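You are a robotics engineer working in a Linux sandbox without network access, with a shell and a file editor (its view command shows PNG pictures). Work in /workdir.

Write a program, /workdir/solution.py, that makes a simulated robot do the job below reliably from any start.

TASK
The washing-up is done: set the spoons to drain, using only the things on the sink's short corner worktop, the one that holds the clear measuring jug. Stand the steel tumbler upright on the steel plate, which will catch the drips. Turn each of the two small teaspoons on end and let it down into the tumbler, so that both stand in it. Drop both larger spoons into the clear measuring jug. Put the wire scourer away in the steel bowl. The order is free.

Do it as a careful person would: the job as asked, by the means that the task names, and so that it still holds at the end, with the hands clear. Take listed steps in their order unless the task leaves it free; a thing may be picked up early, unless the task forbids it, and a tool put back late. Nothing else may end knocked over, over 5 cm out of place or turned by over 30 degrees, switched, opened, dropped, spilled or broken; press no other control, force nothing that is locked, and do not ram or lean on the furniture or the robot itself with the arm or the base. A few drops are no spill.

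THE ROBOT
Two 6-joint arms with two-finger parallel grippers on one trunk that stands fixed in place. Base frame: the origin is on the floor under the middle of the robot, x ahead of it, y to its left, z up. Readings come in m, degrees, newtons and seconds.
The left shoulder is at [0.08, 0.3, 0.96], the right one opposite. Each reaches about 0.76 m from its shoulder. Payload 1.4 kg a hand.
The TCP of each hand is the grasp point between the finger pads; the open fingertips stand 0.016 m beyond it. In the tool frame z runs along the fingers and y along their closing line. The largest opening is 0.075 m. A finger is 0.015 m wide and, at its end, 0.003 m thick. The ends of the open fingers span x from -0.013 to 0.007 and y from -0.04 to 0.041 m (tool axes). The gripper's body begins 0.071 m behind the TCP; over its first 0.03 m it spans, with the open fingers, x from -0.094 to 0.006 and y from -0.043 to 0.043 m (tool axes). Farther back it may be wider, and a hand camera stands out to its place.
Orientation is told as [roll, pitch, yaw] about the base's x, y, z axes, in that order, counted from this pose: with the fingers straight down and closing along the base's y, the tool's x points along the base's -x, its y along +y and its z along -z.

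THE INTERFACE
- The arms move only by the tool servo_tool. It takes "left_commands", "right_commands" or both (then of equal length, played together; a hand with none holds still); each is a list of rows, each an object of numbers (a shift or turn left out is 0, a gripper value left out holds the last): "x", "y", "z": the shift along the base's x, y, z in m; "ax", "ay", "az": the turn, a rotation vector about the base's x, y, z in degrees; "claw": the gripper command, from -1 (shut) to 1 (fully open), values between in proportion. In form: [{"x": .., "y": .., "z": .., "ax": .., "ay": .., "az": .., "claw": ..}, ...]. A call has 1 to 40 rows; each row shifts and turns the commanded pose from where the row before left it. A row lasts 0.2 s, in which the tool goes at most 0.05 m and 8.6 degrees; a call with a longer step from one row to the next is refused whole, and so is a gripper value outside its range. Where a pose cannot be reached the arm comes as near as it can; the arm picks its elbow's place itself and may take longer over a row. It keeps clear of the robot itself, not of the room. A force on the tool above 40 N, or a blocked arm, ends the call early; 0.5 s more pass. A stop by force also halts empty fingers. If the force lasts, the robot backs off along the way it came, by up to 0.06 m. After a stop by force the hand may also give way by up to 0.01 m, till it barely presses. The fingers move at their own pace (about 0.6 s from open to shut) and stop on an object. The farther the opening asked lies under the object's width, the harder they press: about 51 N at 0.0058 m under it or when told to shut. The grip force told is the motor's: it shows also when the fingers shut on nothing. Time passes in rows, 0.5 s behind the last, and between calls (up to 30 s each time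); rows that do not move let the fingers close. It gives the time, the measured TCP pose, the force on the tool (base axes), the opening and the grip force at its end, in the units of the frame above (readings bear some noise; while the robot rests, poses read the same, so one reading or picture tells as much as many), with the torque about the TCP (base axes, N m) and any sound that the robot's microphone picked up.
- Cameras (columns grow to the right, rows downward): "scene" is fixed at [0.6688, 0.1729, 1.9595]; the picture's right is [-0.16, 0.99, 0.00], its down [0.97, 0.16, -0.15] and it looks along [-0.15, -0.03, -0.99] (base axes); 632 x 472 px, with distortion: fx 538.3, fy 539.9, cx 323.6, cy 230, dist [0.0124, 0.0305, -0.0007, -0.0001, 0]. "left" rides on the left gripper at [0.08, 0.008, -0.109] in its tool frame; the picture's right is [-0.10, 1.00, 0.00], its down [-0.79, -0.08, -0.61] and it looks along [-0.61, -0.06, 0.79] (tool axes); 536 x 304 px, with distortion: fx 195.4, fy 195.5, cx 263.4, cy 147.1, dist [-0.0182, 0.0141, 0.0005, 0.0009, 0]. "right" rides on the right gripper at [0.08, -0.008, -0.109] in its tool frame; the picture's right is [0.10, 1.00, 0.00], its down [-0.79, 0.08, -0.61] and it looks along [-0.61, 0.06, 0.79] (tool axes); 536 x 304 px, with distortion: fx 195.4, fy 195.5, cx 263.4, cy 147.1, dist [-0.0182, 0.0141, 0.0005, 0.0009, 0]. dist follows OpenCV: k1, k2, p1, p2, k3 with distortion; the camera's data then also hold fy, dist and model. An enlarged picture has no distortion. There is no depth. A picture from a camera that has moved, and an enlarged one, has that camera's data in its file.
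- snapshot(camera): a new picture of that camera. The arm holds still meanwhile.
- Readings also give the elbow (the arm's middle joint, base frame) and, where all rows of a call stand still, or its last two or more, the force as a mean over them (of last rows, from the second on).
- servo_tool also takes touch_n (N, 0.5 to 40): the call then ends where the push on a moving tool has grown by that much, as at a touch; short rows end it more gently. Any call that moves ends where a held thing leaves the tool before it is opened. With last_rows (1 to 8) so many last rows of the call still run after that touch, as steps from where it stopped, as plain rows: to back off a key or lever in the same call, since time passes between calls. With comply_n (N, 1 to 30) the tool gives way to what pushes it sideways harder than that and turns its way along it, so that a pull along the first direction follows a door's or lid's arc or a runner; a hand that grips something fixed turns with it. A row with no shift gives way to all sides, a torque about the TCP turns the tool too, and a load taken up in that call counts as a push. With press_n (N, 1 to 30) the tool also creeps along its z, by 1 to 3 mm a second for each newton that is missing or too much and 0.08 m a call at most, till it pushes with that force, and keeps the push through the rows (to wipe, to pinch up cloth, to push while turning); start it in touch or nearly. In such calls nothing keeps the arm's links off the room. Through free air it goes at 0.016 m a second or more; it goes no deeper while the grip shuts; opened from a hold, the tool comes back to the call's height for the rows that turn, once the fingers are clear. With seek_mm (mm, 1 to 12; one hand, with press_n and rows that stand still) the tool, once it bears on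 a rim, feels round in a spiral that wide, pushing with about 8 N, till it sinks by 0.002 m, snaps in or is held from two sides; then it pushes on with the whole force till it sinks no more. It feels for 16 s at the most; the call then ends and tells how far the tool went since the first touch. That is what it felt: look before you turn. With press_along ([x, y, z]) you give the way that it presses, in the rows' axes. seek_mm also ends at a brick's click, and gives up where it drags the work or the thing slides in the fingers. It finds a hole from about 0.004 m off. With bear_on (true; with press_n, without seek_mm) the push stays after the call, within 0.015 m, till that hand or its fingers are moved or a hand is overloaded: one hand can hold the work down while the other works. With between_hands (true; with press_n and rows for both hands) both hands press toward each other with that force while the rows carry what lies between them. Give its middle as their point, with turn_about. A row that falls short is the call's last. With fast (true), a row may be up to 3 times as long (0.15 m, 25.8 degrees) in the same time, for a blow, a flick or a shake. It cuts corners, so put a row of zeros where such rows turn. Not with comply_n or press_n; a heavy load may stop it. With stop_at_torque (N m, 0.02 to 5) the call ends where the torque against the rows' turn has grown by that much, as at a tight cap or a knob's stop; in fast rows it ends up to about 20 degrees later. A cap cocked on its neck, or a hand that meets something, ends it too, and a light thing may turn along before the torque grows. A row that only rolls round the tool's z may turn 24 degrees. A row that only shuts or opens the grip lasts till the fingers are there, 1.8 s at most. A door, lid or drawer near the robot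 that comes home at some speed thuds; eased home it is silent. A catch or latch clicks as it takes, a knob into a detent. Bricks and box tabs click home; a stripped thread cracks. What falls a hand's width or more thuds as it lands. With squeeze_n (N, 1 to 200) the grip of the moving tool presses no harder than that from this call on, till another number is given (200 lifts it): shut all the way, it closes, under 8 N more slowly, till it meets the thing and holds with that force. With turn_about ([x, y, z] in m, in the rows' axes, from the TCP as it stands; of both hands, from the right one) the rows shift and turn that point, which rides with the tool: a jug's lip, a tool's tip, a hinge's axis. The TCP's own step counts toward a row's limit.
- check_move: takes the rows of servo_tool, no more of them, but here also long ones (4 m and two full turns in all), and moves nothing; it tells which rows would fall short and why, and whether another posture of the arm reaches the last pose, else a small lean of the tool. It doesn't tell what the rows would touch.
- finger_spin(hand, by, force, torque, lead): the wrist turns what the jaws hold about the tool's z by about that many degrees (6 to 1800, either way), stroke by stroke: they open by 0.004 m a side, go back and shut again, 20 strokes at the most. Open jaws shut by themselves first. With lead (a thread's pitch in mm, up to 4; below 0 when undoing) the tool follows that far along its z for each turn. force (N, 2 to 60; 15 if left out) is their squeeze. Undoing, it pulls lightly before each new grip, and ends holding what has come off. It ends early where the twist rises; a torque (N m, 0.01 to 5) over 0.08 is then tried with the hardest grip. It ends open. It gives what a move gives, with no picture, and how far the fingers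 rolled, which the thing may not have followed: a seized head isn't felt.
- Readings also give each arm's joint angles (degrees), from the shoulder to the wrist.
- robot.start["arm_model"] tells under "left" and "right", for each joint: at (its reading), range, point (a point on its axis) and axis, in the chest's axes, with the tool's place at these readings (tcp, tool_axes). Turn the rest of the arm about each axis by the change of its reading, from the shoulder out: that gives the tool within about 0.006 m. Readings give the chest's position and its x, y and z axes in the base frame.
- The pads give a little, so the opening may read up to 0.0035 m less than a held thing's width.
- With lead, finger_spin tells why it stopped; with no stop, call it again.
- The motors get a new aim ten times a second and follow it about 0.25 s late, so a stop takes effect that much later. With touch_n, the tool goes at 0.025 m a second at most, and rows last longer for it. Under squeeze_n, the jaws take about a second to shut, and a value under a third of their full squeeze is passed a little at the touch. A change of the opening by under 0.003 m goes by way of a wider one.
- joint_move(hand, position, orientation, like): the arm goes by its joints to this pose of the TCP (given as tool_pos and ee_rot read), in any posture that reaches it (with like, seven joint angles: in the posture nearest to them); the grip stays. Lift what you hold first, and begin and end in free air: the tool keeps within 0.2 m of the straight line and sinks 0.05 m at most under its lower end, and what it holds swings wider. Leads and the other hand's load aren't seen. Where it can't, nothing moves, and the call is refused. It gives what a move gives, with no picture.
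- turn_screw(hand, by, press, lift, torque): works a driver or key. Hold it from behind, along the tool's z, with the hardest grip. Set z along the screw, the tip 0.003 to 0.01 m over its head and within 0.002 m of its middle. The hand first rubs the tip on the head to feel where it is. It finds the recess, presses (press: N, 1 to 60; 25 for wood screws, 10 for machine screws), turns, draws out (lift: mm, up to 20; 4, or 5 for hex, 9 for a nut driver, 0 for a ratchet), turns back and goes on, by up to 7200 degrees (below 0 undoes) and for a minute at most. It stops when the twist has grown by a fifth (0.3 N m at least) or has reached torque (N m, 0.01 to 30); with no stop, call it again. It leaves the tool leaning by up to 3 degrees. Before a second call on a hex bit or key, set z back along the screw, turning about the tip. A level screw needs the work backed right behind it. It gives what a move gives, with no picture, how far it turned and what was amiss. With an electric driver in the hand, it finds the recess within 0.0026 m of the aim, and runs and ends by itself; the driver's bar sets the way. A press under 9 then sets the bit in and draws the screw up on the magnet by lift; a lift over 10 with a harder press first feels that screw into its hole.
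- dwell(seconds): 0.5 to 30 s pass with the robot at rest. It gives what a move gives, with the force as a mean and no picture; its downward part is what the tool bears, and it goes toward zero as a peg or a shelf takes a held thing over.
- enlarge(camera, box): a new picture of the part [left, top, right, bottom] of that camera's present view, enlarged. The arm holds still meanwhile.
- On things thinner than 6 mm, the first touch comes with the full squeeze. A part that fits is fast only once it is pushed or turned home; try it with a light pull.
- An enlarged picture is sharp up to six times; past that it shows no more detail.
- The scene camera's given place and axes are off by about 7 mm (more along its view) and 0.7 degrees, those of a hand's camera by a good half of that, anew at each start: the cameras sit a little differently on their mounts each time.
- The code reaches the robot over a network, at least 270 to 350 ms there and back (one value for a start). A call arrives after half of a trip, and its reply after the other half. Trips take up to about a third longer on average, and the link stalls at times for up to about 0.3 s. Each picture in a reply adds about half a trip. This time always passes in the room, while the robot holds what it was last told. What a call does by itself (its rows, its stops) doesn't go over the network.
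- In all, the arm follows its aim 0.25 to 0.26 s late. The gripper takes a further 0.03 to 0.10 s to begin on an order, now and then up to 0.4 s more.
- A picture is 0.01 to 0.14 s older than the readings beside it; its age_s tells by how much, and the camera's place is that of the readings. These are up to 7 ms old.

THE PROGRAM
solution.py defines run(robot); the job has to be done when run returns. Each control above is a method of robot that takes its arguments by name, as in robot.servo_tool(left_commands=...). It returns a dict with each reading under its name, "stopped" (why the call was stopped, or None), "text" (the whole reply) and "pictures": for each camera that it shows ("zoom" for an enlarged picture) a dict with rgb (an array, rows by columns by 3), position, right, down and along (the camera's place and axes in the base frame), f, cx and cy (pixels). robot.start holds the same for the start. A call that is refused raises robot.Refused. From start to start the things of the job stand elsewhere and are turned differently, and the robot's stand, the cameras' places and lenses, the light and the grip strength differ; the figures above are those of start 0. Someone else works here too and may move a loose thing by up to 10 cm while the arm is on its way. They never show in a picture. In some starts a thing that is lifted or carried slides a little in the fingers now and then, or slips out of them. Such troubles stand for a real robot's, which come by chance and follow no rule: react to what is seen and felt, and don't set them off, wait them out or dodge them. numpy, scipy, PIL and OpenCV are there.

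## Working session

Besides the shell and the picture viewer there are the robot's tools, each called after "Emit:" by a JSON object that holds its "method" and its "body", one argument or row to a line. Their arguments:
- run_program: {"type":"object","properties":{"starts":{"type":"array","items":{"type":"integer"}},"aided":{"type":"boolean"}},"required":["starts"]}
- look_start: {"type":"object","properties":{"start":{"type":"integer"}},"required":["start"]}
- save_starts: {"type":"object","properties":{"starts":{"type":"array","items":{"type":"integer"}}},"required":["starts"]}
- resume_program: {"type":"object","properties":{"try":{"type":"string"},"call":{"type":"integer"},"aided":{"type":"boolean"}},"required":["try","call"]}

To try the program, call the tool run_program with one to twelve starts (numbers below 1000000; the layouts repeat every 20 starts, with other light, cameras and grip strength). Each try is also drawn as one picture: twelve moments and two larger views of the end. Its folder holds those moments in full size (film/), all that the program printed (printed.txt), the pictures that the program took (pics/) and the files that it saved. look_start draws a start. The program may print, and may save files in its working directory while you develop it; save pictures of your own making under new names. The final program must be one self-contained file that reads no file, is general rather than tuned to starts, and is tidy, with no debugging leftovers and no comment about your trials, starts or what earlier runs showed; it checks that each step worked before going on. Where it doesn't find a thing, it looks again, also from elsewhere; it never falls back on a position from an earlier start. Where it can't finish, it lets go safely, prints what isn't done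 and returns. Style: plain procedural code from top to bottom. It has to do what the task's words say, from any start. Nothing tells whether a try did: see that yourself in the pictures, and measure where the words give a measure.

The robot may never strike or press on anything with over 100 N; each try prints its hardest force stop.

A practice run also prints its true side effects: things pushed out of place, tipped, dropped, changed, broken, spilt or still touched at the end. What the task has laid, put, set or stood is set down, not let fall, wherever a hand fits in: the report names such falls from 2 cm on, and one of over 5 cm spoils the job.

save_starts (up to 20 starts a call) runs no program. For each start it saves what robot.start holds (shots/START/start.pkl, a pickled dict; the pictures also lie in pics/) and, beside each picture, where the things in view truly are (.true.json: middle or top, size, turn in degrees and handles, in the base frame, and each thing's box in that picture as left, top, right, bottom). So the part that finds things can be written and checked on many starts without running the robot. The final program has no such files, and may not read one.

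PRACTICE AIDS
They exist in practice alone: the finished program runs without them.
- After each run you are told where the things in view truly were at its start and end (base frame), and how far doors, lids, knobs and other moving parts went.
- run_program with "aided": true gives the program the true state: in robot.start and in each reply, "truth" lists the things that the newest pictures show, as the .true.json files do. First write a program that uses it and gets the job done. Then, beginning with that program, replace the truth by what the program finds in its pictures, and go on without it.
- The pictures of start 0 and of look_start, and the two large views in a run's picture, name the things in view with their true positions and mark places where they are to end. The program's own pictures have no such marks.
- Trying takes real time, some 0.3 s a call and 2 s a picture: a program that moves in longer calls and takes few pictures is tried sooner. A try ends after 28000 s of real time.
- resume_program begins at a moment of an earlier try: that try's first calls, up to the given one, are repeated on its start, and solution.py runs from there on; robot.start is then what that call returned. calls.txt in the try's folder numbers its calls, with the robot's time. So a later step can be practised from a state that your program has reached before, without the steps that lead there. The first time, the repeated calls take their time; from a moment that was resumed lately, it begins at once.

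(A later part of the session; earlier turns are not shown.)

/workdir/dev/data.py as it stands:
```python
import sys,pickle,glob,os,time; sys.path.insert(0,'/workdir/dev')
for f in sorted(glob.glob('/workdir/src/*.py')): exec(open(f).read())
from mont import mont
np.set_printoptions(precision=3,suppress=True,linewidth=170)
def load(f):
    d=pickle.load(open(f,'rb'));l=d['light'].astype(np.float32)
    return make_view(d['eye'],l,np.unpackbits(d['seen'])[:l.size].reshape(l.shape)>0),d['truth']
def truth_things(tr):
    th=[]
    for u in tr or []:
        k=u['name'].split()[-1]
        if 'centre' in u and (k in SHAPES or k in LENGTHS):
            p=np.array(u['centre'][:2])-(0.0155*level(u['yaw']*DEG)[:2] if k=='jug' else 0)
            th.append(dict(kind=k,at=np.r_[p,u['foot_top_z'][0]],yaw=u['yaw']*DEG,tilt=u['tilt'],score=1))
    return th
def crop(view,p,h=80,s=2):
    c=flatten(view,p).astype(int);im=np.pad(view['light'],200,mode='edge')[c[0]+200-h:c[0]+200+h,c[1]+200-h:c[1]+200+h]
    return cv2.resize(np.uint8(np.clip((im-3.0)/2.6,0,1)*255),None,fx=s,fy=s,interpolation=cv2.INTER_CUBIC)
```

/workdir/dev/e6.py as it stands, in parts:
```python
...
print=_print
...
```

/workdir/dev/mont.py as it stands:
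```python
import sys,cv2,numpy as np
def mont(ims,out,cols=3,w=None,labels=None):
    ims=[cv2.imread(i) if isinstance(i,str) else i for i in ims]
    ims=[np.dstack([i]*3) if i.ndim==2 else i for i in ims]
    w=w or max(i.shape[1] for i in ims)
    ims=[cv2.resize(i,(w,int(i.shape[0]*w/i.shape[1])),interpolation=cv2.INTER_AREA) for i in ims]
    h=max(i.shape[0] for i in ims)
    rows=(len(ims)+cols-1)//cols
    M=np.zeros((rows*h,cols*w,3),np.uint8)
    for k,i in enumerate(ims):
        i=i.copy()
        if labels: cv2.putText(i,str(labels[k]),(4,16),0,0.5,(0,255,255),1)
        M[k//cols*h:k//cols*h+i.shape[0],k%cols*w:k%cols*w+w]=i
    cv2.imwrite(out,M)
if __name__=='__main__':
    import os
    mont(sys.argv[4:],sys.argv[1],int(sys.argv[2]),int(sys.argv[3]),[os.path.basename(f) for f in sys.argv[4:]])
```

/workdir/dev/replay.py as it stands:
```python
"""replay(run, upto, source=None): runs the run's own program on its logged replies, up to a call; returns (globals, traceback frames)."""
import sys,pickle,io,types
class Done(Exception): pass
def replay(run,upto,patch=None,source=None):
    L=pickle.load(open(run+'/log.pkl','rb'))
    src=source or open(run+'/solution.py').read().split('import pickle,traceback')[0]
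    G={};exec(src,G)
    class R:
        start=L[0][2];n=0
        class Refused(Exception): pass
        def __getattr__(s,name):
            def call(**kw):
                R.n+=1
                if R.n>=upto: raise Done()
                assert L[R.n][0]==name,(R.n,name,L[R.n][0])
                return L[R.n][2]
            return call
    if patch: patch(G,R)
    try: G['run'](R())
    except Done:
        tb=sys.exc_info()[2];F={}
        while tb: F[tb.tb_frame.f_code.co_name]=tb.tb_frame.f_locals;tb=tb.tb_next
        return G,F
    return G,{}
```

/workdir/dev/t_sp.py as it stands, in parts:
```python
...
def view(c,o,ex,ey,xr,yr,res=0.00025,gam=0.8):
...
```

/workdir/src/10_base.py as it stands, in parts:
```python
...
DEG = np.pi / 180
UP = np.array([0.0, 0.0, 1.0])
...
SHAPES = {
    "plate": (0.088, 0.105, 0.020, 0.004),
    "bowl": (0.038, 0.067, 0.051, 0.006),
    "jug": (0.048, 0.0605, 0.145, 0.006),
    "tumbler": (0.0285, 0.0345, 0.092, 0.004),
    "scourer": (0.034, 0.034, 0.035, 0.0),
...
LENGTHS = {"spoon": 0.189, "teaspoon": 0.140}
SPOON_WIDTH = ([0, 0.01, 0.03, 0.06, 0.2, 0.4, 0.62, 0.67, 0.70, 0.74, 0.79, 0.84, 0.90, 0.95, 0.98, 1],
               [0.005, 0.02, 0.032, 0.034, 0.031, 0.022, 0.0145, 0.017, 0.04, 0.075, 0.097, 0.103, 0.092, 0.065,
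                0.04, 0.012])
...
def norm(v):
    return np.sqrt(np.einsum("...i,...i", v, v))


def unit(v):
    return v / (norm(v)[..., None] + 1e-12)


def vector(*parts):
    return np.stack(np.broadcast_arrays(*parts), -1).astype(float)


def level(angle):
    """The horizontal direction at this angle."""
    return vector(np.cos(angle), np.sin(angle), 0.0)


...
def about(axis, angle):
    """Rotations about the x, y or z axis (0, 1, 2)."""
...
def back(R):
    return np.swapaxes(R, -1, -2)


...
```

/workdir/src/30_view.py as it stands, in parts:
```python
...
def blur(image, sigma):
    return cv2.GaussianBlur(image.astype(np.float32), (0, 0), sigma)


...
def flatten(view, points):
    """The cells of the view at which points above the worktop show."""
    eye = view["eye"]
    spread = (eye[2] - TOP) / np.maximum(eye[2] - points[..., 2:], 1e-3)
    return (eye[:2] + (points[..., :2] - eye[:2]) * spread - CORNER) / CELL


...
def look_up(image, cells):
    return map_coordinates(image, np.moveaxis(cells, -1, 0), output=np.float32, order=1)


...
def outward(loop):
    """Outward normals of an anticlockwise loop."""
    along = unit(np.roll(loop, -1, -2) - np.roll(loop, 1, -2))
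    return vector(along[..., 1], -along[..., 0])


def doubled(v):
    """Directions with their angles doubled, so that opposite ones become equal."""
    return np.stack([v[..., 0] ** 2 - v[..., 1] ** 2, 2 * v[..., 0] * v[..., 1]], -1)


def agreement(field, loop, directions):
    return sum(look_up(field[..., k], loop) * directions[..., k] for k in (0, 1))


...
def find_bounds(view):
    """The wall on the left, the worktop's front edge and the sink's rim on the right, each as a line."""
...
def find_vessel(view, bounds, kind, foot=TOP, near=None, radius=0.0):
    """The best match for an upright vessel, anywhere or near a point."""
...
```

```bash
cd /workdir && cat > dev/t_st.py <<'EOF'
exec(open('dev/data.py').read())
CASES=[];seen=set()
for f in sorted(glob.glob('dev/data/*')):
    d=pickle.load(open(f,'rb'));th=truth_things(d['truth'])
    for vk,k in (('jug','spoon'),('tumbler','teaspoon')):
        ves=[t for t in th if t['kind']==vk]
        if not ves: continue
        ves=ves[0]
        ins=[t for t in th if t['kind']==k and norm((t['at']-ves['at'])[:2])<0.05]
        key=(f[:-8],vk)
        if len(ins)==1 and key not in seen:
            seen.add(key);CASES.append((f,vk,k,ves,ins[0]))
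if __name__=='__main__':
    print(len(CASES))
    d=pickle.load(open(CASES[0][0],'rb'))
    for u in d['truth']: print(u)
    ims=[];lab=[]
    for f,vk,k,ves,s in CASES:
        v,tr=load(f);h=110 if vk=='jug' else 70
        ims.append(np.dstack([crop(v,ves['at']+0.08*UP,h,150/h)]*3));lab.append(f[9:-4]+f" {s['tilt']} {s['yaw']/DEG:.0f}")
    mont(ims,'view/a.png',6,300,lab)
EOF
python3 dev/t_st.py
```

```text
22
{'name': 'steel tumbler', 'centre': [0.745, 0.418, 0.87], 'size': [0.069, 0.069, 0.092], 'yaw': -4.0, 'tilt': 0, 'foot_top_z': [0.824, 0.916]}
{'name': 'steel dinner plate', 'centre': [0.74, 0.415, 0.83], 'size': [0.208, 0.208, 0.02], 'yaw': 8.0, 'tilt': 0, 'foot_top_z': [0.82, 0.84]}
{'name': 'teaspoon', 'centre': [0.321, 0.453, 0.827], 'size': [0.14, 0.029, 0.014], 'yaw': 132.0, 'tilt': 13, 'foot_top_z': [0.817, 0.838], 'handles': [[0.335, 0.439, 0.827]]}
{'name': 'tumbler', 'top': [0.745, 0.418, 0.828], 'size': [0.038, 0.038], 'yaw': -4.0}
{'name': 'teaspoon', 'centre': [0.763, 0.419, 0.895], 'size': [0.14, 0.029, 0.014], 'yaw': 13.0, 'tilt': 54, 'foot_top_z': [0.834, 0.956], 'handles': [[0.752, 0.416, 0.879]]}
{'name': 'spoon', 'centre': [0.397, 0.259, 0.829], 'size': [0.189, 0.039, 0.018], 'yaw': -3.0, 'tilt': 0, 'foot_top_z': [0.82, 0.838], 'handles': [[0.37, 0.26, 0.828]]}
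{'name': 'measuring jug', 'centre': [0.63, 0.173, 0.892], 'size': [0.173, 0.12, 0.145], 'yaw': -175.0, 'tilt': 0, 'foot_top_z': [0.82, 0.965], 'handles': [[0.55, 0.166, 0.9]]}
{'name': 'spoon', 'centre': [0.665, 0.163, 0.909], 'size': [0.189, 0.039, 0.018], 'yaw': 155.0, 'tilt': 66, 'foot_top_z': [0.818, 1.0], 'handles': [[0.675, 0.158, 0.933]]}
{'name': 'steel scourer', 'centre': [0.577, -0.007, 0.841], 'size': [0.074, 0.074, 0.035], 'yaw': -51.0, 'tilt': 0, 'foot_top_z': [0.824, 0.859]}
{'name': 'used steel bowl', 'centre': [0.569, 0.0, 0.845], 'size': [0.132, 0.132, 0.051], 'yaw': 101.0, 'tilt': 0, 'foot_top_z': [0.82, 0.871]}
```

View /workdir/view/a.png

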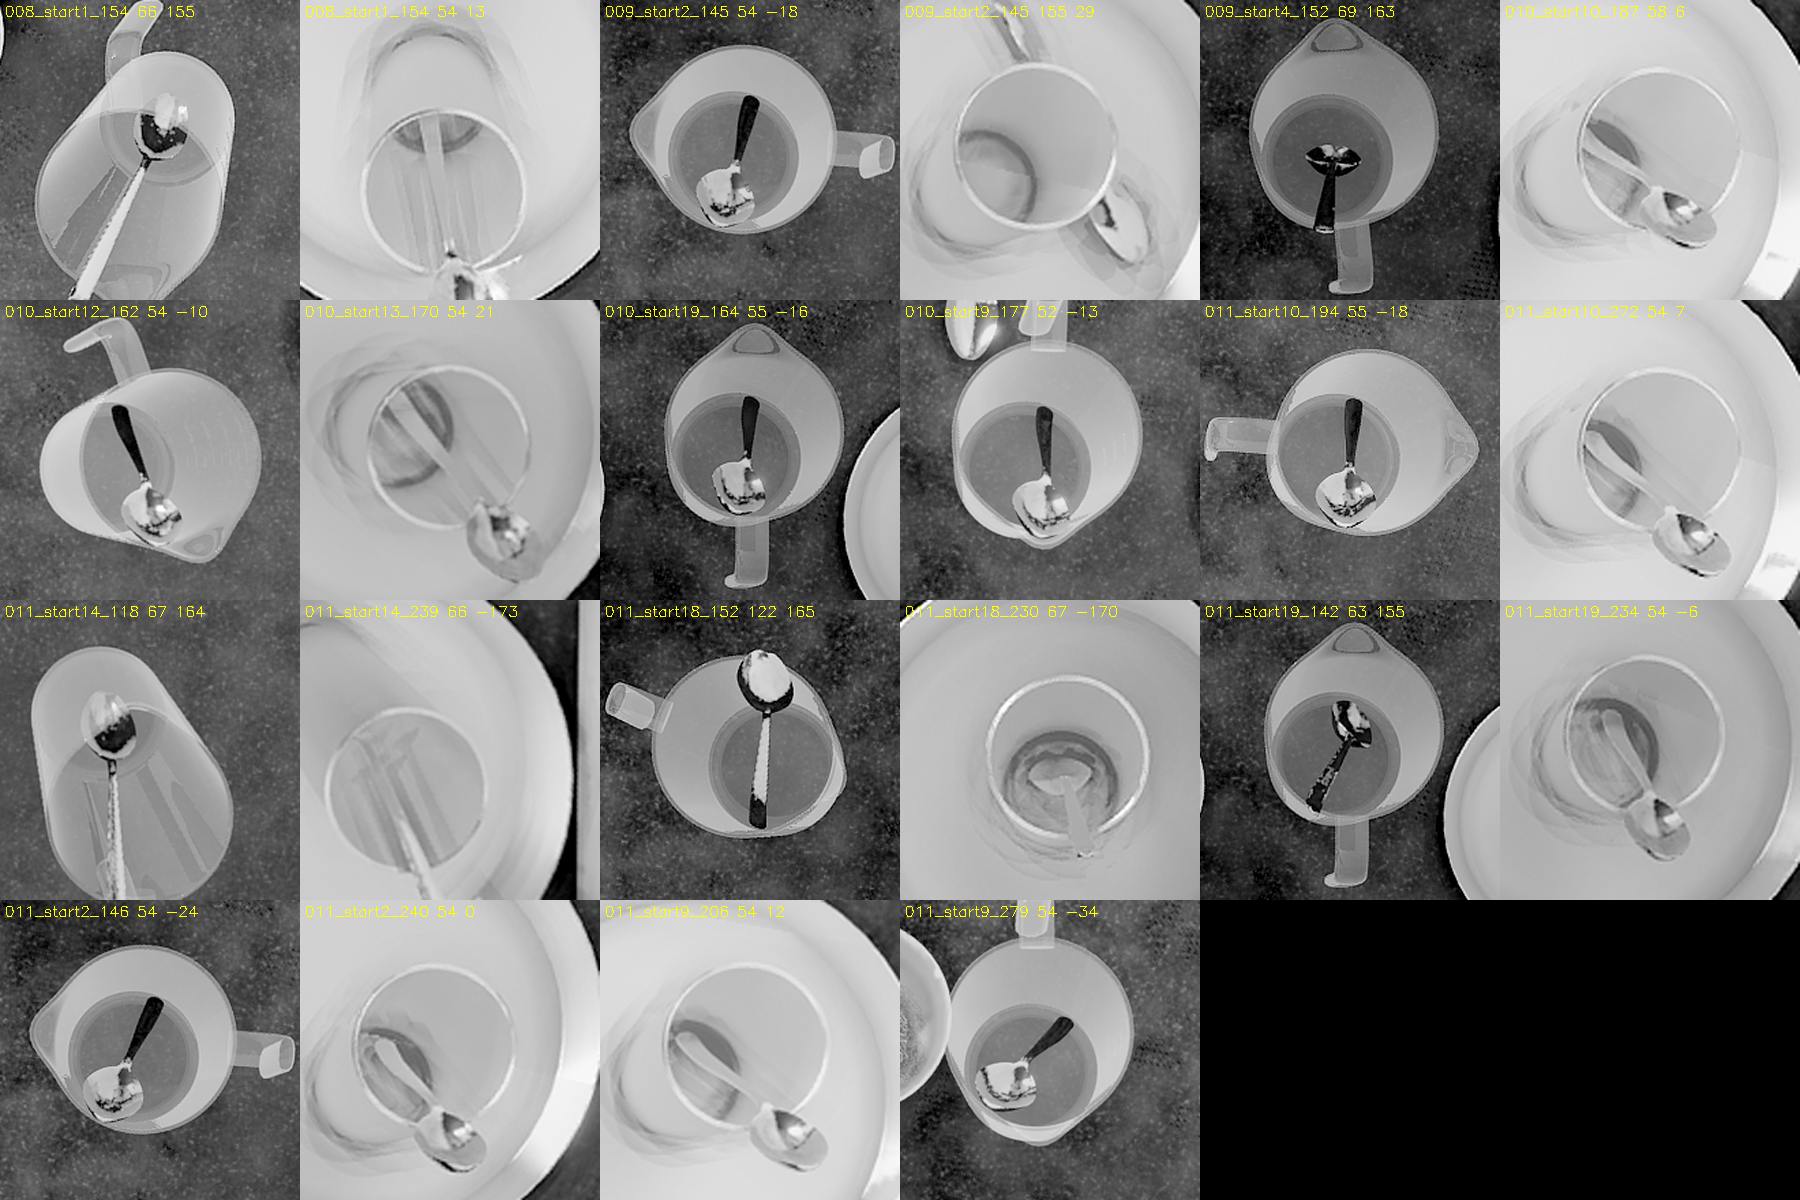

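```bash
cd /workdir && cat > dev/t_lean.py <<'EOF'
exec(open('dev/t_st.py').read().split("if __name__")[0])
def standing(vessel,kind,lean,share,side=0.0):
    foot,rim,height,floor=SHAPES[vessel['kind']]
    low,high=vector(-0.85*foot,0,floor),vector(0.92*rim,0,height)
    local=low+(LENGTHS[kind]*share)[:,None]*unit(high-low)+vector(0,side,0)
    return vessel['at']+local@back(about(2,lean))
def lean_a(view,vessel,kind):
    leans=np.arange(0,360,4)*DEG
    sides=np.array([-0.004,0.004])
    res=[]
    for end in (1,-1):
        share=np.linspace(0.03,0.97,40);w=LENGTHS[kind]*np.interp(share[::end],*SPOON_WIDTH)
        loop=np.concatenate([standing(vessel,kind,leans,share,-w),standing(vessel,kind,leans,share[::-1],w[::-1])],1)
        c=flatten(view,loop)
        e=np.dstack([blur(doubled(view['edges'])[...,k],2.0) for k in (0,1)])
        res.append(agreement(e,c,doubled(outward(c))).mean(1))
    r=np.max(res,0);return leans,r
def lean_b(view,earlier,vessel,kind):
    leans=np.arange(0,360,4)*DEG
    ch=blur(norm(view['edges']-earlier['edges']),3)
    return leans,look_up(ch,flatten(view,standing(vessel,kind,leans,np.linspace(0.3,1,30)))).mean(1)
for f,vk,k,ves,s in CASES:
    if s['tilt']>150: continue
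    v,tr=load(f)
    d=(s['at']-ves['at'])[:2];true=s['yaw'] if d@level(s['yaw'])[:2]>0 else s['yaw']+np.pi
    ves=find_vessel(v,{},vk,ves['at'][2],ves['at'],0.02) if False else ves
    g=find_vessel(v,find_bounds(v),vk,ves['at'][2],ves['at'],0.02)
    fs=[x for x in sorted(glob.glob(f[:-8]+'_*')) if x<f]
    out=f"{f[9:-4]} {vk} true {((true/DEG+180)%360-180):.0f}"
    def rep(l,r):
        i=np.argmax(r);far=np.abs((l-l[i]+np.pi)%(2*np.pi)-np.pi)>40*DEG
        return f" err {((l[i]-true)/DEG+180)%360-180:5.0f} best {r[i]:.2f} other {r[far].max():.2f} |"
    out=f"{out:40s}"+rep(*lean_a(v,g,k))
    if fs: out+=rep(*lean_b(v,load(fs[-1])[0],g,k))
    print(out)
EOF
python3 dev/t_lean.py
```

```text
008_start1_154 jug true -25              err    -3 best 0.13 other 0.10 | err   177 best 0.64 other 0.58 |
008_start1_154 tumbler true 13           err   171 best 0.08 other 0.05 | err    -5 best 0.46 other 0.45 |
009_start2_145 jug true -18              err     2 best 0.14 other 0.10 | err     6 best 0.59 other 0.34 |
009_start4_152 jug true -17              err     5 best 0.09 other 0.03 | err     9 best 0.59 other 0.33 |
010_start10_187 tumbler true 6           err  -106 best 0.10 other 0.07 | err  -114 best 0.44 other 0.44 |
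010_start12_162 jug true -10             err  -130 best 0.12 other 0.11 | err     6 best 0.53 other 0.43 |
010_start13_170 tumbler true 21          err  -141 best 0.09 other 0.07 | err     7 best 0.43 other 0.42 |
010_start19_164 jug true -16             err  -168 best 0.07 other 0.07 | err    12 best 0.54 other 0.30 |
010_start9_177 jug true -13              err    17 best 0.09 other 0.07 | err    21 best 0.47 other 0.19 |
011_start10_194 jug true -18             err    -6 best 0.12 other 0.11 | err    10 best 0.65 other 0.41 |
011_start10_272 tumbler true 7           err     5 best 0.12 other 0.12 | err     9 best 0.55 other 0.46 |
011_start14_118 jug true -16             err  -120 best 0.12 other 0.10 | err     0 best 0.64 other 0.64 |
011_start14_239 tumbler true 7           err  -151 best 0.06 other 0.03 | err   -71 best 0.26 other 0.14 |
011_start18_152 jug true 165             err    -5 best 0.28 other 0.15 | err    -5 best 0.51 other 0.47 |
011_start18_230 tumbler true 10          err     2 best 0.02 other 0.00 | err    -2 best 0.36 other 0.26 |
011_start19_142 jug true -25             err    -3 best 0.13 other 0.08 | err     1 best 0.60 other 0.35 |
011_start19_234 tumbler true -6          err    10 best 0.10 other 0.07 | err    18 best 0.55 other 0.24 |
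011_start2_146 jug true -24              err     8 best 0.10 other 0.08 | err     0 best 0.56 other 0.33 |
011_start2_240 tumbler true 0            err     4 best 0.17 other 0.12 | err     8 best 0.62 other 0.34 |
011_start9_206 tumbler true 12           err     4 best 0.11 other 0.09 | err    12 best 0.53 other 0.33 |
011_start9_279 jug true -34              err    -2 best 0.12 other 0.10 | err     6 best 0.57 other 0.32 |
```

```bash
cd /workdir && cat > dev/t_lean2.py <<'EOF'
exec(open('dev/t_lean.py').read().split("def lean_a")[0])
D=[]
for f,vk,k,ves,s in CASES:
    if s['tilt']>150: continue
    v,tr=load(f)
    d=(s['at']-ves['at'])[:2];true=s['yaw'] if d@level(s['yaw'])[:2]>0 else s['yaw']+np.pi
    g=find_vessel(v,find_bounds(v),vk,ves['at'][2],ves['at'],0.02)
    fs=[x for x in sorted(glob.glob(f[:-8]+'_*')) if x<f]
    e=load(fs[-1])[0]
    D.append((f,k,g,true,norm(v['edges']-e['edges']),np.abs(blur(v['light'],1)-blur(e['light'],1))))
leans=np.arange(0,360,4)*DEG
for name,fn in (('edge',lambda c,l:c),('edge>',lambda c,l:(c>0.5)*1.0),('light',lambda c,l:np.minimum(l,0.3))):
  for lo,hi in((0.3,1),(0.6,1),(0.75,1),(0.85,1)):
    for b in (2,4):
        errs=[];mar=[]
        for f,k,g,true,c,l in D:
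            r=look_up(blur(fn(c,l),b),flatten({'eye':load.__globals__['np'].array(pickle.load(open(f,'rb'))['eye'])},standing(g,k,leans,np.linspace(lo,hi,30)))).mean(1)
            i=np.argmax(r);far=np.abs((leans-leans[i]+np.pi)%(2*np.pi)-np.pi)>40*DEG
            errs.append(int(((leans[i]-true)/DEG+180)%360-180));mar.append(r[far].max()/r[i])
        print(name,lo,hi,b,errs,'%.2f'%np.median(mar))
EOF
python3 dev/t_lean2.py
```

```text
edge 0.3 1 2 [-7, 167, 6, 8, -114, 6, 7, 12, 21, 6, 13, 0, -70, -5, -2, 1, 18, -8, 8, 8, 2] 0.63
edge 0.3 1 4 [177, -5, 6, 4, 2, 6, 7, 12, 21, 10, 9, -131, -70, -5, -2, -3, 14, 0, 8, 8, 6] 0.61
edge 0.6 1 2 [177, -5, 6, 8, -114, 6, 11, 8, 21, 10, 13, 0, -70, 11, -2, 1, 18, 4, 12, 12, 6] 0.43
edge 0.6 1 4 [177, -5, 10, 4, -114, 6, 11, 8, 21, 10, 9, 0, -70, 11, -2, -3, 14, 4, 8, 8, 6] 0.39
edge 0.75 1 2 [-171, -5, -6, 8, -2, -6, 11, 4, 1, 10, 13, 0, -70, 15, -2, 1, 18, -8, 4, 8, 2] 0.26
edge 0.75 1 4 [177, -1, 6, 4, -114, -6, 11, 4, 17, 10, 5, 0, -70, 15, -2, -3, 14, -8, 4, 8, 2] 0.28
edge 0.85 1 2 [-7, 11, -6, 1, -2, -6, 11, 4, 1, 10, 1, 0, -70, 11, -2, 1, 18, -8, -4, 4, 2] 0.27
edge 0.85 1 4 [-3, 7, -2, 4, -114, -6, 11, 4, 5, -2, -3, 0, -70, 7, -2, 1, 10, -8, -4, 4, 2] 0.28
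edge> 0.3 1 2 [177, 139, 10, 8, -93, 6, -141, 16, 21, 10, 13, 0, -70, 11, -74, 1, 18, 0, 12, 8, 6] 0.60
edge> 0.3 1 4 [177, 143, 10, 4, 2, 10, 175, 16, 21, 10, 9, -131, -70, 11, -2, -3, 14, 0, 8, 8, 6] 0.56
edge> 0.6 1 2 [177, -5, 10, 1, -93, 6, 11, 12, 21, 10, 13, 0, -70, 11, -2, 1, 22, 4, 16, 16, 6] 0.37
edge> 0.6 1 4 [177, -5, 10, 4, -93, 6, 11, 16, 21, 10, 9, 0, -70, 15, -2, -3, 14, 4, 8, 8, 10] 0.33
edge> 0.75 1 2 [-171, -5, 6, 1, -90, -6, 11, 0, 1, -6, 13, 0, -70, 15, -2, 1, 22, 4, 0, 4, 2] 0.09
edge> 0.75 1 4 [177, -1, 6, 4, -2, -2, 11, 0, 17, 10, 9, 0, -70, 15, -2, 1, 14, 4, 0, 8, 6] 0.18
edge> 0.85 1 2 [-7, -5, -6, 1, -2, -10, 11, 0, 5, -6, 13, 0, -70, 11, -2, 1, 22, -8, -4, 4, 2] 0.10
edge> 0.85 1 4 [-175, -1, -2, 4, -2, -6, 11, 0, 5, -2, 1, 0, -70, 11, -2, 1, 6, -8, -4, 4, 2] 0.12
light 0.3 1 2 [-3, 179, -2, 4, -86, -6, -9, 0, 9, -2, 9, -155, -70, -1, -110, -3, 14, -8, 8, 12, -6] 0.69
light 0.3 1 4 [-175, -177, -2, 4, -90, -6, -121, 0, 9, -2, 5, -151, -70, -1, -86, -3, 14, -12, 8, 8, -2] 0.68
light 0.6 1 2 [-3, 179, -2, 4, -86, -6, -9, 0, 9, -6, 9, -155, -70, 3, -2, -3, 14, -8, 8, 12, -2] 0.46
light 0.6 1 4 [-175, -177, -2, 4, -90, -6, -125, 0, 5, -6, 5, -151, -70, 3, -2, -3, 14, -12, 8, 8, -2] 0.41
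light 0.75 1 2 [-3, 179, -2, 4, -86, -6, 7, 0, 9, -2, 5, -155, -70, 3, -2, -3, 14, -8, 4, 8, 2] 0.27
light 0.75 1 4 [-3, -177, -2, 4, -90, -6, 7, 0, 5, -2, 5, -151, -75, 3, -2, -3, 14, -8, 8, 8, 2] 0.29
light 0.85 1 2 [-3, 35, -2, 4, -86, -6, 3, 0, 1, -2, 1, -155, -70, 3, -2, 1, 14, -4, 4, 4, 2] 0.25
light 0.85 1 4 [-3, 39, -2, 4, -86, -6, 3, 0, 1, -2, 1, -151, -75, 3, -2, -3, 14, -4, 4, 4, 2] 0.25
```

```bash
cd /workdir && cat dev/lag.py; cat > dev/t_low.py <<'EOF'
import sys,pickle,glob; sys.path.insert(0,'dev')
import numpy as np
from replay import replay
np.set_printoptions(precision=1,suppress=True,linewidth=170)
for run in sys.argv[1:]:
    L=pickle.load(open(run+'/log.pkl','rb'));print('==',run)
    def patch(G,R):
        st={'in':False}
        lower,slide,put=G['lower'],G['slide_to'],G['put']
        def lo(arm,poses):
            st['in']=True;st['o']=[];st['last']=poses[-1]
            try: lower(arm,poses)
            finally:
                st['in']=False;print(st.get('k'),'r%.2f'%G['norm']((poses[-1][0]-G['SHOULDERS'][arm['side']])[:2]),' '.join(st['o']))
        def sl(arm,pose,step):
            slide(arm,pose,step)
            if st['in']:
                z=G['tool_pose'](arm)[0][2];h=G['links'](arm['side'],arm['joints'])[1][0][2]-G['links'](arm['side'],arm['aim'])[1][0][2]
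                st['o'].append(f"[{(pose[0][2]-st['last'][0][2])*1e3:.0f} e{(z-pose[0][2])*1e3:.0f} h{h*1e3:.0f} F{L[R.n][2][arm['side']+'_ft_force'][2]:.0f}]")
        def pu(h,s):
            st['k']=h['thing']['kind'][:3]+('2' if h['target'] and h['target'].get('spoons') and (G['things_of'](s,h['thing']['kind'])==[]) else '');put(h,s)
        pu.__name__='put';G.update(lower=lo,slide_to=sl,put=pu,print=lambda *a:None)
    replay(run,len(L),patch)
EOF
(python3 dev/t_low.py runs/011_start{2,9,10} > /tmp/a.txt 2>&1 &  python3 dev/t_low.py runs/011_start{14,18,19} > /tmp/b.txt 2>&1; wait); cat /tmp/a.txt /tmp/b.txt
```

```text
import sys,pickle,glob
for f in sorted(glob.glob('src/[12]*.py')): exec(open(f).read())
np.set_printoptions(precision=2,suppress=True,linewidth=190,floatmode='fixed',sign=' ')
def series(run,side='left'):
    L=pickle.load(open(run+'/log.pkl','rb'));p,R=read_pose(L[0][2],side);out=[]
    for i,(n,kw,r) in enumerate(L):
        if n=='servo_tool' and side+'_commands' in kw:
            rows=kw[side+'_commands'];path=[solve_joints(side,(p,R))]
            for w in rows:
                p=p+[w.get(k,0) for k in 'xyz'];R=turn(np.array([w.get(k,0) for k in('ax','ay','az')])*DEG)@R;path.append(solve_joints(side,(p,R)))
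            m=read_pose(r,side)
            out.append(dict(i=i,path=np.array(path),aim=path[-1],q=solve_joints(side,m),pos=m[0],cmd=p,stopped=r['stopped'],rows=len(rows),t=r['clock'],F=r[side+'_ft_force'],claw='claw' in rows[0]))
            if r['stopped']: p,R=m
    return out
if __name__=='__main__':
    S=series(sys.argv[1],sys.argv[4] if len(sys.argv)>4 else 'left');a,b=int(sys.argv[2]),int(sys.argv[3])
    for u,v in zip(S,S[1:]):
        if a<=v['i']<=b: print(v['i'],v['rows'],'q',np.round(v['q']/DEG).astype(int),'daim',(v['aim']-u['aim'])/DEG,'lag',(v['aim']-v['q'])/DEG,'z %.1f cmd %.1f'%(v['pos'][2]*1000,v['cmd'][2]*1000),(v['stopped'] or '')[:40])
== runs/011_start2
sco r0.62 [43 e-20 h-7 F-3] [43 e-1 h-15 F-2] [22 e2 h-12 F1] [12 e-1 h6 F0] [0 e-3 h7 F2] [0 e-4 h4 F-2] [0 e0 h-11 F-2]
tum r0.60 [27 e-3 h-0 F1] [14 e10 h14 F3] [14 e9 h24 F4] [14 e8 h33 F4]
spo r0.74 [105 e-8 h-20 F-0] [53 e-4 h4 F1] [12 e-5 h4 F2] [0 e-7 h4 F1] [0 e-2 h-18 F-2] [0 e-2 h-18 F-0]
spo2 r0.72 [125 e2 h-18 F0] [63 e-4 h5 F3] [12 e2 h9 F4] [0 e-5 h4 F2] [0 e-2 h-16 F0] [0 e-2 h-13 F-4]
tea r0.63 [71 e-0 h5 F2] [36 e-3 h4 F1] [12 e-3 h4 F4] [0 e-4 h4 F2] [0 e-4 h-7 F-1] [0 e-3 h-10 F-1]
tea2 r0.63 [91 e-0 h4 F2] [46 e-1 h4 F4] [12 e-2 h3 F2] [0 e-2 h3 F2]
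== runs/011_start9
sco r0.71 [39 e3 h-4 F2] [20 e-10 h-15 F-0] [20 e8 h-8 F-2]
tum r0.72 [27 e-11 h-26 F-2] [27 e1 h-25 F-4] [14 e0 h2 F1] [12 e-10 h-16 F-1] [12 e-8 h-24 F-2] [12 e7 h-17 F-2] [0 e1 h4 F2]
tea r0.71 [71 e-1 h6 F3] [36 e1 h9 F1] [12 e-1 h8 F2] [0 e-1 h7 F2]
tea2 r0.72 [87 e-20 h-17 F0] [87 e-4 h-22 F-0] [43 e2 h5 F2] [12 e4 h9 F0] [0 e-0 h9 F2]
spo r0.70 [105 e-17 h-18 F1] [105 e2 h-16 F-1] [53 e-0 h4 F2] [12 e0 h5 F1] [0 e1 h5 F2]
spo2 r0.68 [125 e-2 h-15 F1] [63 e3 h6 F2] [12 e-1 h5 F3] [0 e1 h5 F2]
== runs/011_start10
sco r0.64 [43 e-20 h-3 F0] [43 e-3 h-11 F-1] [22 e2 h-9 F2] [12 e-0 h9 F1] [0 e-4 h5 F1] [0 e-2 h4 F-1]
tum r0.67 [27 e-5 h4 F1] [14 e-4 h2 F2] [12 e-5 h-14 F-0] [0 e1 h5 F1]
spo r0.74 [107 e-16 h-2 F1] [107 e-10 h-23 F-1] [107 e-1 h-22 F-3] [54 e1 h6 F1] [12 e-3 h3 F-0] [0 e-9 h4 F2] [0 e-7 h-3 F-1] [0 e1 h-18 F-3]
spo2 r0.74 [119 e-12 h-6 F2] [119 e-6 h-21 F-2] [60 e-1 h5 F-1] [12 e-2 h4 F0] [0 e-14 h3 F1] [0 e-3 h-22 F-2] [0 e-3 h-23 F-3]
tea r0.67 [71 e-1 h6 F2] [36 e-2 h6 F2] [12 e-0 h6 F2] [0 e-2 h5 F1]
tea2 r0.67 [87 e-2 h6 F2] [43 e-3 h6 F2] [12 e0 h8 F2] [0 e-2 h6 F0]
== runs/011_start14
sco r0.67 [43 e-0 h7 F1] [22 e-0 h8 F1] [12 e1 h2 F-0] [0 e3 h7 F2] [0 e0 h8 F1]
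spo r0.67 [96 e-5 h-15 F1] [48 e1 h3 F2] [12 e-1 h4 F2] [0 e-2 h2 F2]
spo2 r0.63 [125 e-0 h2 F2] [63 e-3 h2 F1] [12 e-2 h1 F1] [0 e-4 h1 F2] [0 e-2 h-10 F-1] [0 e-2 h-17 F-2]
tum r0.71 [27 e-11 h2 F1] [27 e-8 h-24 F-2] [27 e-0 h-24 F-1] [14 e-2 h3 F2] [12 e-2 h1 F0] [0 e2 h5 F2]
tea r0.70 [71 e-2 h-13 F1] [36 e2 h8 F2] [12 e-1 h6 F1] [0 e-0 h6 F2]
tea2 r0.70 [91 e-1 h-10 F-0] [46 e3 h9 F2] [12 e-2 h7 F1] [0 e1 h8 F2]
== runs/011_start18
sco r0.62 [43 e-6 h-14 F-0] [22 e3 h-11 F1] [12 e4 h7 F0] [0 e-3 h10 F2] [0 e-2 h-5 F-2]
tum r0.68 [27 e4 h6 F2] [14 e-4 h2 F2] [12 e-6 h-0 F-0] [0 e2 h9 F2]
spo r0.72 [101 e-17 h-7 F-0] [101 e-5 h-12 F-0] [50 e3 h5 F2] [12 e-6 h-1 F1] [0 e4 h3 F2] [0 e-3 h5 F-1] [0 e-4 h-13 F-3]
tea r0.68 [67 e1 h6 F1] [33 e1 h8 F3] [12 e-1 h7 F2] [0 e-1 h6 F1]
tea2 r0.67 [91 e0 h6 F1] [46 e-2 h7 F1] [12 e-1 h6 F2] [0 e-1 h6 F2]
spo r0.38 [12 e-3 h3 F0] [0 e-1 h4 F2]
spo2 r0.70 [116 e11 h-5 F-1] [116 e2 h1 F-1] [58 e2 h12 F2] [12 e13 h30 F1] [12 e12 h42 F4]
spo2 r0.37 [34 e-4 h-4 F-1] [0 e4 h0 F1] [0 e-1 h1 F1] [0 e-1 h-0 F1]
spo2 r0.70 [125 e12 h-4 F0] [125 e-0 h-4 F0] [63 e0 h1 F0] [12 e31 h32 F3] [12 e-20 h12 F2] [12 e-17 h-28 F-4] [0 e-1 h-6 F3]
== runs/011_start19
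sco r0.69 [37 e-19 h-18 F-2] [37 e14 h-18 F-0] [37 e3 h9 F2] [18 e-8 h-14 F-2] [12 e-2 h-16 F-2] [0 e2 h11 F2]
tum r0.68 [27 e-4 h0 F1] [14 e-1 h4 F2] [12 e-2 h1 F1] [0 e1 h3 F2]
spo r0.63 [96 e-4 h-15 F1] [48 e2 h4 F2] [12 e-0 h4 F2] [0 e-1 h3 F2]
spo2 r0.63 [125 e-5 h-15 F3] [63 e-3 h1 F0] [12 e1 h2 F2] [0 e5 h8 F3] [0 e-6 h5 F3] [0 e-5 h-11 F-0]
tea r0.69 [71 e-7 h5 F0] [36 e3 h9 F2] [12 e-1 h8 F2] [0 e-1 h7 F2]
tea2 r0.68 [87 e-3 h-12 F0] [43 e3 h9 F2] [12 e-2 h7 F1] [0 e-1 h7 F2]
```

```bash
cd /workdir && python3 dev/lag.py runs/011_start10 88 112 | cut -c1-200; sed -n 90,108p runs/011_start10/calls.txt | cut -c1-160; grep -n STOP runs/011_start10/out.txt | cut -c1-400
```

```text
88 3 q [ 21 -32 158  -3  -3   5] daim [ 0.00  0.00  0.00  0.00  0.00  0.00] lag [-0.44 -0.03  0.16  0.03  0.58 -0.31] z 920.7 cmd 919.6 
92 8 q [ 22 -52 153  21  -4   5] daim [  1.04 -20.51  -4.94  24.65  -1.25   0.84] lag [-0.36 -0.52 -0.49  0.74  0.32 -0.16] z 965.6 cmd 969.0 
93 3 q [ 22 -52 153  21  -4   5] daim [ 0.00  0.00  0.00  0.00  0.00  0.00] lag [-0.39 -0.57 -0.46  0.75  0.34 -0.17] z 965.7 cmd 969.0 
94 19 q [ 22 -56 153  25  -4   6] daim [-89.54  37.77 -47.95  52.48   3.58  -5.28] lag [-89.99  42.12 -48.32  49.14   4.01  -5.51] z 972.2 cmd 1030.0 
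105 21 q [ 21 -28 150   1   9 -16] daim [  80.14    1.32   48.49 -100.82   -2.18    4.28] lag [ -9.11  15.25   3.34 -27.37 -11.05  20.40] z 949.1 cmd 929.1 stopped in row 7 (left hand): the force 
106 8 q [ 17 -45 146  22  13 -19] daim [  4.71 -32.22  -7.71  48.59  14.88 -23.09] lag [ 0.08 -0.17 -0.51  0.44 -0.38 -0.13] z 993.4 cmd 996.5 
107 3 q [ 17 -45 146  22  13 -19] daim [ 0.00  0.00  0.00  0.00  0.00  0.00] lag [ 0.07 -0.15 -0.49  0.40 -0.37 -0.13] z 993.5 cmd 996.5 
108 23 q [-68 -15 105  75   0   0] daim [-84.86  30.90 -40.78  52.23 -12.70  18.81] lag [ 0.21  0.86 -0.53 -0.33 -0.23  0.49] z 1030.4 cmd 1030.0 
90 194.2 s snapshot
91 194.8 s enlarge
92 197.9 s servo_tool
93 199.3 s servo_tool
94 200.6 s servo_tool
95 200.9 s snapshot
96 201.4 s enlarge
97 201.9 s enlarge
98 202.4 s enlarge
99 202.9 s enlarge
100 203.4 s enlarge
101 203.9 s enlarge
102 204.4 s enlarge
103 204.9 s enlarge
104 205.4 s enlarge
105 216.6 s servo_tool
106 219.1 s servo_tool
107 220.5 s servo_tool
108 226.2 s servo_tool
37:STOP 105 stopped in row 7 (left hand): the force on the tool passed its limit at 40 N (the readings are from after the stop); the commanded pose is now the measured one | clock: 216.6
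```

```bash
cd /workdir && python3 - <<'EOF'
import pickle,glob,re,collections
L=pickle.load(open('runs/011_start10/log.pkl','rb'))
for i in (92,93,94,105): print(i,L[i][2]['stopped'],'|',L[i][2]['text'][:700].replace('\n',' / '),'\n',[k for k in L[i][2]],'\n')
c=collections.Counter()
for f in sorted(glob.glob('runs/0[01]*/log.pkl')):
    try: L=pickle.load(open(f,'rb'))
    except Exception as e: continue
    if len(L[0])!=3: continue
    for i,(n,kw,r) in enumerate(L):
        if n=='servo_tool':
            t=r['text'].split('clock')[0]
            c[(re.sub(r'[-\d.]+','#',t)[:260],bool(r['stopped']))]+=1
for k,v in c.most_common(): print(v,k)
EOF
```

```text
92 None | clock: 197.9 / left_tool_pos: [0.2881, 0.384, 0.9656] / left_ee_rot: [4.5, -57.0, 11.9] / left_ft_force: [1.4, -2.0, -1.8] / left_ft_torque: [0.0, -0.06, 0.04] / left_gripper_width: 0.0752 / left_gripper_force: 0.0 / left_joint angles: [-22.0, -51.6, 0.0, 153.3, 21.3, 86.0, -5.5] / left_elbow: [-0.1141, 0.2282, 1.1217] / right_tool_pos: [0.2511, -0.4088, 1.0307] / right_ee_rot: [-0.1, -15.2, -29.7] / right_ft_force: [-0.6, 0.6, -1.0] / right_ft_torque: [0.02, 0.06, 0.03] / right_gripper_width: 0.075 / right_gripper_force: 0.0 / right_joint angles: [-29.6, -14.4, 0.0, 104.8, 74.5, 90.2, 0.1] / right_elbow: [0.0201, -0.2755, 1.2173] / left joints allow a turn about the tool's z of: [120.0, -130.0] / chest position: [-0.0, -0.0,  
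 ['stopped', 'text', 'clock', 'left_tool_pos', 'left_ee_rot', 'left_ft_force', 'left_ft_torque', 'left_gripper_width', 'left_gripper_force', 'left_joint angles', 'left_elbow', 'right_tool_pos', 'right_ee_rot', 'right_ft_force', 'right_ft_torque', 'right_gripper_width', 'right_gripper_force', 'right_joint angles', 'right_elbow', "left joints allow a turn about the tool's z of", 'chest position', 'chest axes', 'truth', 'pictures'] 

93 None | clock: 199.3 / left_tool_pos: [0.2882, 0.3841, 0.9657] / left_ee_rot: [4.5, -57.0, 11.9] / left_ft_force: [-0.6, -1.3, -2.6] / left_mean force: [0.66, -1.12, -1.99] / left_ft_torque: [0.02, -0.06, 0.03] / left_gripper_width: 0.0752 / left_gripper_force: 0.1 / left_joint angles: [-22.0, -51.6, 0.0, 153.2, 21.3, 86.0, -5.5] / left_elbow: [-0.1141, 0.2282, 1.1217] / right_tool_pos: [0.2511, -0.4089, 1.0307] / right_ee_rot: [-0.1, -15.2, -29.7] / right_ft_force: [-1.7, 1.3, -1.0] / right_mean force: [-1.07, 0.92, -0.68] / right_ft_torque: [0.03, 0.06, 0.03] / right_gripper_width: 0.075 / right_gripper_force: 0.0 / right_joint angles: [-29.6, -14.4, 0.0, 104.8, 74.5, 90.2, 0.1] / right_elbow: [0.0201, -0.2755, 1.2173] / left joints a 
 ['stopped', 'text', 'clock', 'left_tool_pos', 'left_ee_rot', 'left_ft_force', 'left_mean force', 'left_ft_torque', 'left_gripper_width', 'left_gripper_force', 'left_joint angles', 'left_elbow', 'right_tool_pos', 'right_ee_rot', 'right_ft_force', 'right_mean force', 'right_ft_torque', 'right_gripper_width', 'right_gripper_force', 'right_joint angles', 'right_elbow', "left joints allow a turn about the tool's z of", 'chest position', 'chest axes', 'truth', 'pictures'] 

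94 None | clock: 200.6 / left_tool_pos: [0.2767, 0.3795, 0.9722] / left_ee_rot: [4.8, -57.9, 11.6] / left_ft_force: [1.0, -0.3, 0.5] / left_ft_torque: [0.03, -0.05, 0.02] / left_gripper_width: 0.0752 / left_gripper_force: 0.1 / left_joint angles: [-22.0, -56.4, 0.0, 153.2, 25.3, 85.9, -5.5] / left_elbow: [-0.126, 0.2229, 1.1073] / left hand out of reach, approached as far as the arm can: row 2 (row 2: the arm would meet the robot's body; short by 0.017 m and 1.0 degrees) / right_tool_pos: [0.2511, -0.4089, 1.0308] / right_ee_rot: [-0.1, -15.2, -29.7] / right_ft_force: [-0.5, 1.9, -0.8] / right_ft_torque: [0.0, 0.01, 0.06] / right_gripper_width: 0.075 / right_gripper_force: 0.1 / right_joint angles: [-29.6, -14.4, 0.0, 104.8, 74.5, 9 
 ['stopped', 'text', 'clock', 'left_tool_pos', 'left_ee_rot', 'left_ft_force', 'left_ft_torque', 'left_gripper_width', 'left_gripper_force', 'left_joint angles', 'left_elbow', 'left hand out of reach, approached as far as the arm can', 'right_tool_pos', 'right_ee_rot', 'right_ft_force', 'right_ft_torque', 'right_gripper_width', 'right_gripper_force', 'right_joint angles', 'right_elbow', "left joints allow a turn about the tool's z of", 'chest position', 'chest axes', 'truth', 'pictures'] 

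105 stopped in row 7 (left hand): the force on the tool passed its limit at 40 N (the readings are from after the stop); the commanded pose is now the measured one | clock: 216.6 / left_tool_pos: [0.3478, 0.4265, 0.9491] / left_ee_rot: [-16.0, -56.2, 50.8] / left_ft_force: [0.2, -1.7, 0.7] / left_ft_torque: [0.01, 0.03, -0.01] / left_gripper_width: 0.0752 / left_gripper_force: 0.0 / left_joint angles: [-21.2, -28.2, 0.0, 150.0, 1.0, 98.9, 16.2] / left_elbow: [-0.0358, 0.261, 1.1934] / right_tool_pos: [0.2513, -0.4089, 1.0309] / right_ee_rot: [-0.1, -15.2, -29.7] / right_ft_force: [-0.3, -0.3, -0.9] / right_ft_torque: [-0.06, 0.0, -0.03] / right_gripper_width: 0.075 / right_gripper_force: 0.1 / right_joint angles: [-29.6, -14.4, 0.0, 104.7, 74.5, 90.2, 0.1] / right_elbow: [0.0201, -0.2755, 1.2173] / left joints allow a turn about the tool's z of: [140.0, -100.0] / chest position: [-0.0, -0. 
 ['stopped', 'text', 'clock', 'left_tool_pos', 'left_ee_rot', 'left_ft_force', 'left_ft_torque', 'left_gripper_width', 'left_gripper_force', 'left_joint angles', 'left_elbow', 'right_tool_pos', 'right_ee_rot', 'right_ft_force', 'right_ft_torque', 'right_gripper_width', 'right_gripper_force', 'right_joint angles', 'right_elbow', "left joints allow a turn about the tool's z of", 'chest position', 'chest axes', 'stops so far', 'stopped in row 7 (left hand)', 'truth', 'pictures'] 

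3513 ('', False)
9 ('', True)
```

```bash
cd /workdir && python3 - <<'EOF'
import pickle,glob,re,collections
c=collections.defaultdict(list)
for f in sorted(glob.glob('runs/0[01]*/log.pkl')):
    try: L=pickle.load(open(f,'rb'))
    except Exception as e: continue
    if len(L[0])!=3: continue
    for i,(n,kw,r) in enumerate(L):
        if n=='servo_tool':
            for k in r: c[re.sub(r'[-\d.]+','#',k)].append((f[5:-8],i,str(r[k])[:230] if k not in('pictures','truth') else ''))
for k,v in c.items():
    if len(v)<1000:
        print(len(v),k)
        for x in v[:12]: print('     ',x)
L=pickle.load(open('runs/011_start10/log.pkl','rb'));print(L[94][2]['text'])
EOF
```

```text
272 right joints allow a turn about the tool's z of
      ('007_start41', 3, '[130.0, -130.0]')
      ('007_start42', 3, '[130.0, -130.0]')
      ('008_start1', 2, '[130.0, -130.0]')
      ('009_start0', 2, '[130.0, -130.0]')
      ('009_start0', 25, '[110.0, -110.0]')
      ('009_start0', 27, '[30.0, -30.0]')
      ('009_start0', 29, '[110.0, -120.0]')
      ('009_start0', 31, '[180.0, -60.0]')
      ('009_start0', 33, '[70.0, -160.0]')
      ('009_start0', 35, '[120.0, -130.0]')
      ('009_start0', 38, '[120.0, -120.0]')
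      ('009_start0', 39, '[120.0, -130.0]')
597 left_mean force
      ('008_start1', 31, '[-1.38, 1.64, 2.27]')
      ('008_start1', 45, '[2.77, -1.61, 1.1]')
      ('008_start1', 48, '[5.39, -3.04, 0.46]')
      ('008_start1', 56, '[-3.1, -1.4, 0.72]')
      ('008_start1', 71, '[1.81, 0.54, 0.91]')
      ('008_start1', 74, '[6.06, 1.14, -0.44]')
      ('008_start1', 77, '[-1.54, 1.03, 0.66]')
      ('008_start1', 82, '[0.63, -0.44, 2.45]')
      ('008_start1', 95, '[-1.81, -0.17, 0.73]')
      ('008_start1', 98, '[3.99, -0.71, -0.7]')
      ('008_start1', 101, '[-4.03, 0.56, -0.5]')
      ('008_start1', 106, '[-0.05, 0.23, 1.05]')
597 right_mean force
      ('008_start1', 31, '[0.13, 0.39, 0.0]')
      ('008_start1', 45, '[0.27, 0.23, 0.06]')
      ('008_start1', 48, '[0.33, 0.29, -0.02]')
      ('008_start1', 56, '[0.06, 0.21, -0.18]')
      ('008_start1', 71, '[0.15, 0.1, -0.09]')
      ('008_start1', 74, '[0.17, 0.18, -0.05]')
      ('008_start1', 77, '[0.19, -0.03, -0.16]')
      ('008_start1', 82, '[0.07, 0.16, -0.09]')
      ('008_start1', 95, '[0.3, -0.07, -0.12]')
      ('008_start1', 98, '[0.03, 0.07, 0.18]')
      ('008_start1', 101, '[0.05, 0.01, -0.21]')
      ('008_start1', 106, '[0.08, 0.22, -0.13]')
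2 left hand out of reach, approached as far as the arm can
      ('009_start0', 182, "row 1 (row 1: the arm can't take that pose from this posture; short by 0.0 m and 7.0 degrees)")
      ('011_start10', 94, "row 2 (row 2: the arm would meet the robot's body; short by 0.017 m and 1.0 degrees)")
9 stopped in row # (left hand)
      ('009_start2', 78, 'the held thing left the tool; the commanded pose is now the measured one')
      ('009_start2', 140, 'the held thing left the tool; the commanded pose is now the measured one')
      ('010_start18', 18, 'the arm was blocked; the commanded pose is now the measured one')
      ('010_start19', 108, 'the held thing left the tool; the commanded pose is now the measured one')
      ('011_start10', 105, 'the force on the tool passed its limit at 40 N (the readings are from after the stop); the commanded pose is now the measured one')
      ('011_start18', 192, 'the held thing left the tool; the commanded pose is now the measured one')
      ('011_start18', 325, 'the arm was blocked (hand on something outside); the commanded pose is now the measured one')
      ('011_start9', 304, 'the held thing left the tool; the commanded pose is now the measured one')
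      ('011_start9', 331, 'the held thing left the tool; the commanded pose is now the measured one')
21 the left forearm leant on something, up to # N
      ('010_start13', 146, '')
      ('010_start13', 147, '')
      ('010_start13', 148, '')
      ('010_start13', 149, '')
      ('010_start13', 150, '')
      ('010_start13', 151, '')
      ('010_start13', 152, '')
      ('010_start13', 153, '')
      ('010_start13', 154, '')
      ('010_start13', 155, '')
      ('010_start13', 156, '')
      ('010_start13', 157, '')
147 stops so far
      ('010_start18', 18, '1')
      ('011_start10', 105, '1, the hardest at 40 N')
      ('011_start10', 106, '1, the hardest at 40 N')
      ('011_start10', 107, '1, the hardest at 40 N')
      ('011_start10', 108, '1, the hardest at 40 N')
      ('011_start10', 119, '1, the hardest at 40 N')
      ('011_start10', 120, '1, the hardest at 40 N')
      ('011_start10', 124, '1, the hardest at 40 N')
      ('011_start10', 125, '1, the hardest at 40 N')
      ('011_start10', 128, '1, the hardest at 40 N')
      ('011_start10', 131, '1, the hardest at 40 N')
      ('011_start10', 134, '1, the hardest at 40 N')
clock: 200.6
left_tool_pos: [0.2767, 0.3795, 0.9722]
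left_ee_rot: [4.8, -57.9, 11.6]
left_ft_force: [1.0, -0.3, 0.5]
left_ft_torque: [0.03, -0.05, 0.02]
left_gripper_width: 0.0752
left_gripper_force: 0.1
left_joint angles: [-22.0, -56.4, 0.0, 153.2, 25.3, 85.9, -5.5]
left_elbow: [-0.126, 0.2229, 1.1073]
left hand out of reach, approached as far as the arm can: row 2 (row 2: the arm would meet the robot's body; short by 0.017 m and 1.0 degrees)
right_tool_pos: [0.2511, -0.4089, 1.0308]
right_ee_rot: [-0.1, -15.2, -29.7]
right_ft_force: [-0.5, 1.9, -0.8]
right_ft_torque: [0.0, 0.01, 0.06]
right_gripper_width: 0.075
right_gripper_force: 0.1
right_joint angles: [-29.6, -14.4, 0.0, 104.8, 74.5, 90.2, 0.1]
right_elbow: [0.0201, -0.2755, 1.2173]
left joints allow a turn about the tool's z of: [120.0, 0.0]
chest position: [-0.0, -0.0, 0.9599]
chest axes: [[1.0, 0.0, 0.0], [0.0, 1.0, 0.0], [0.0, 0.0, 1.0]]
```

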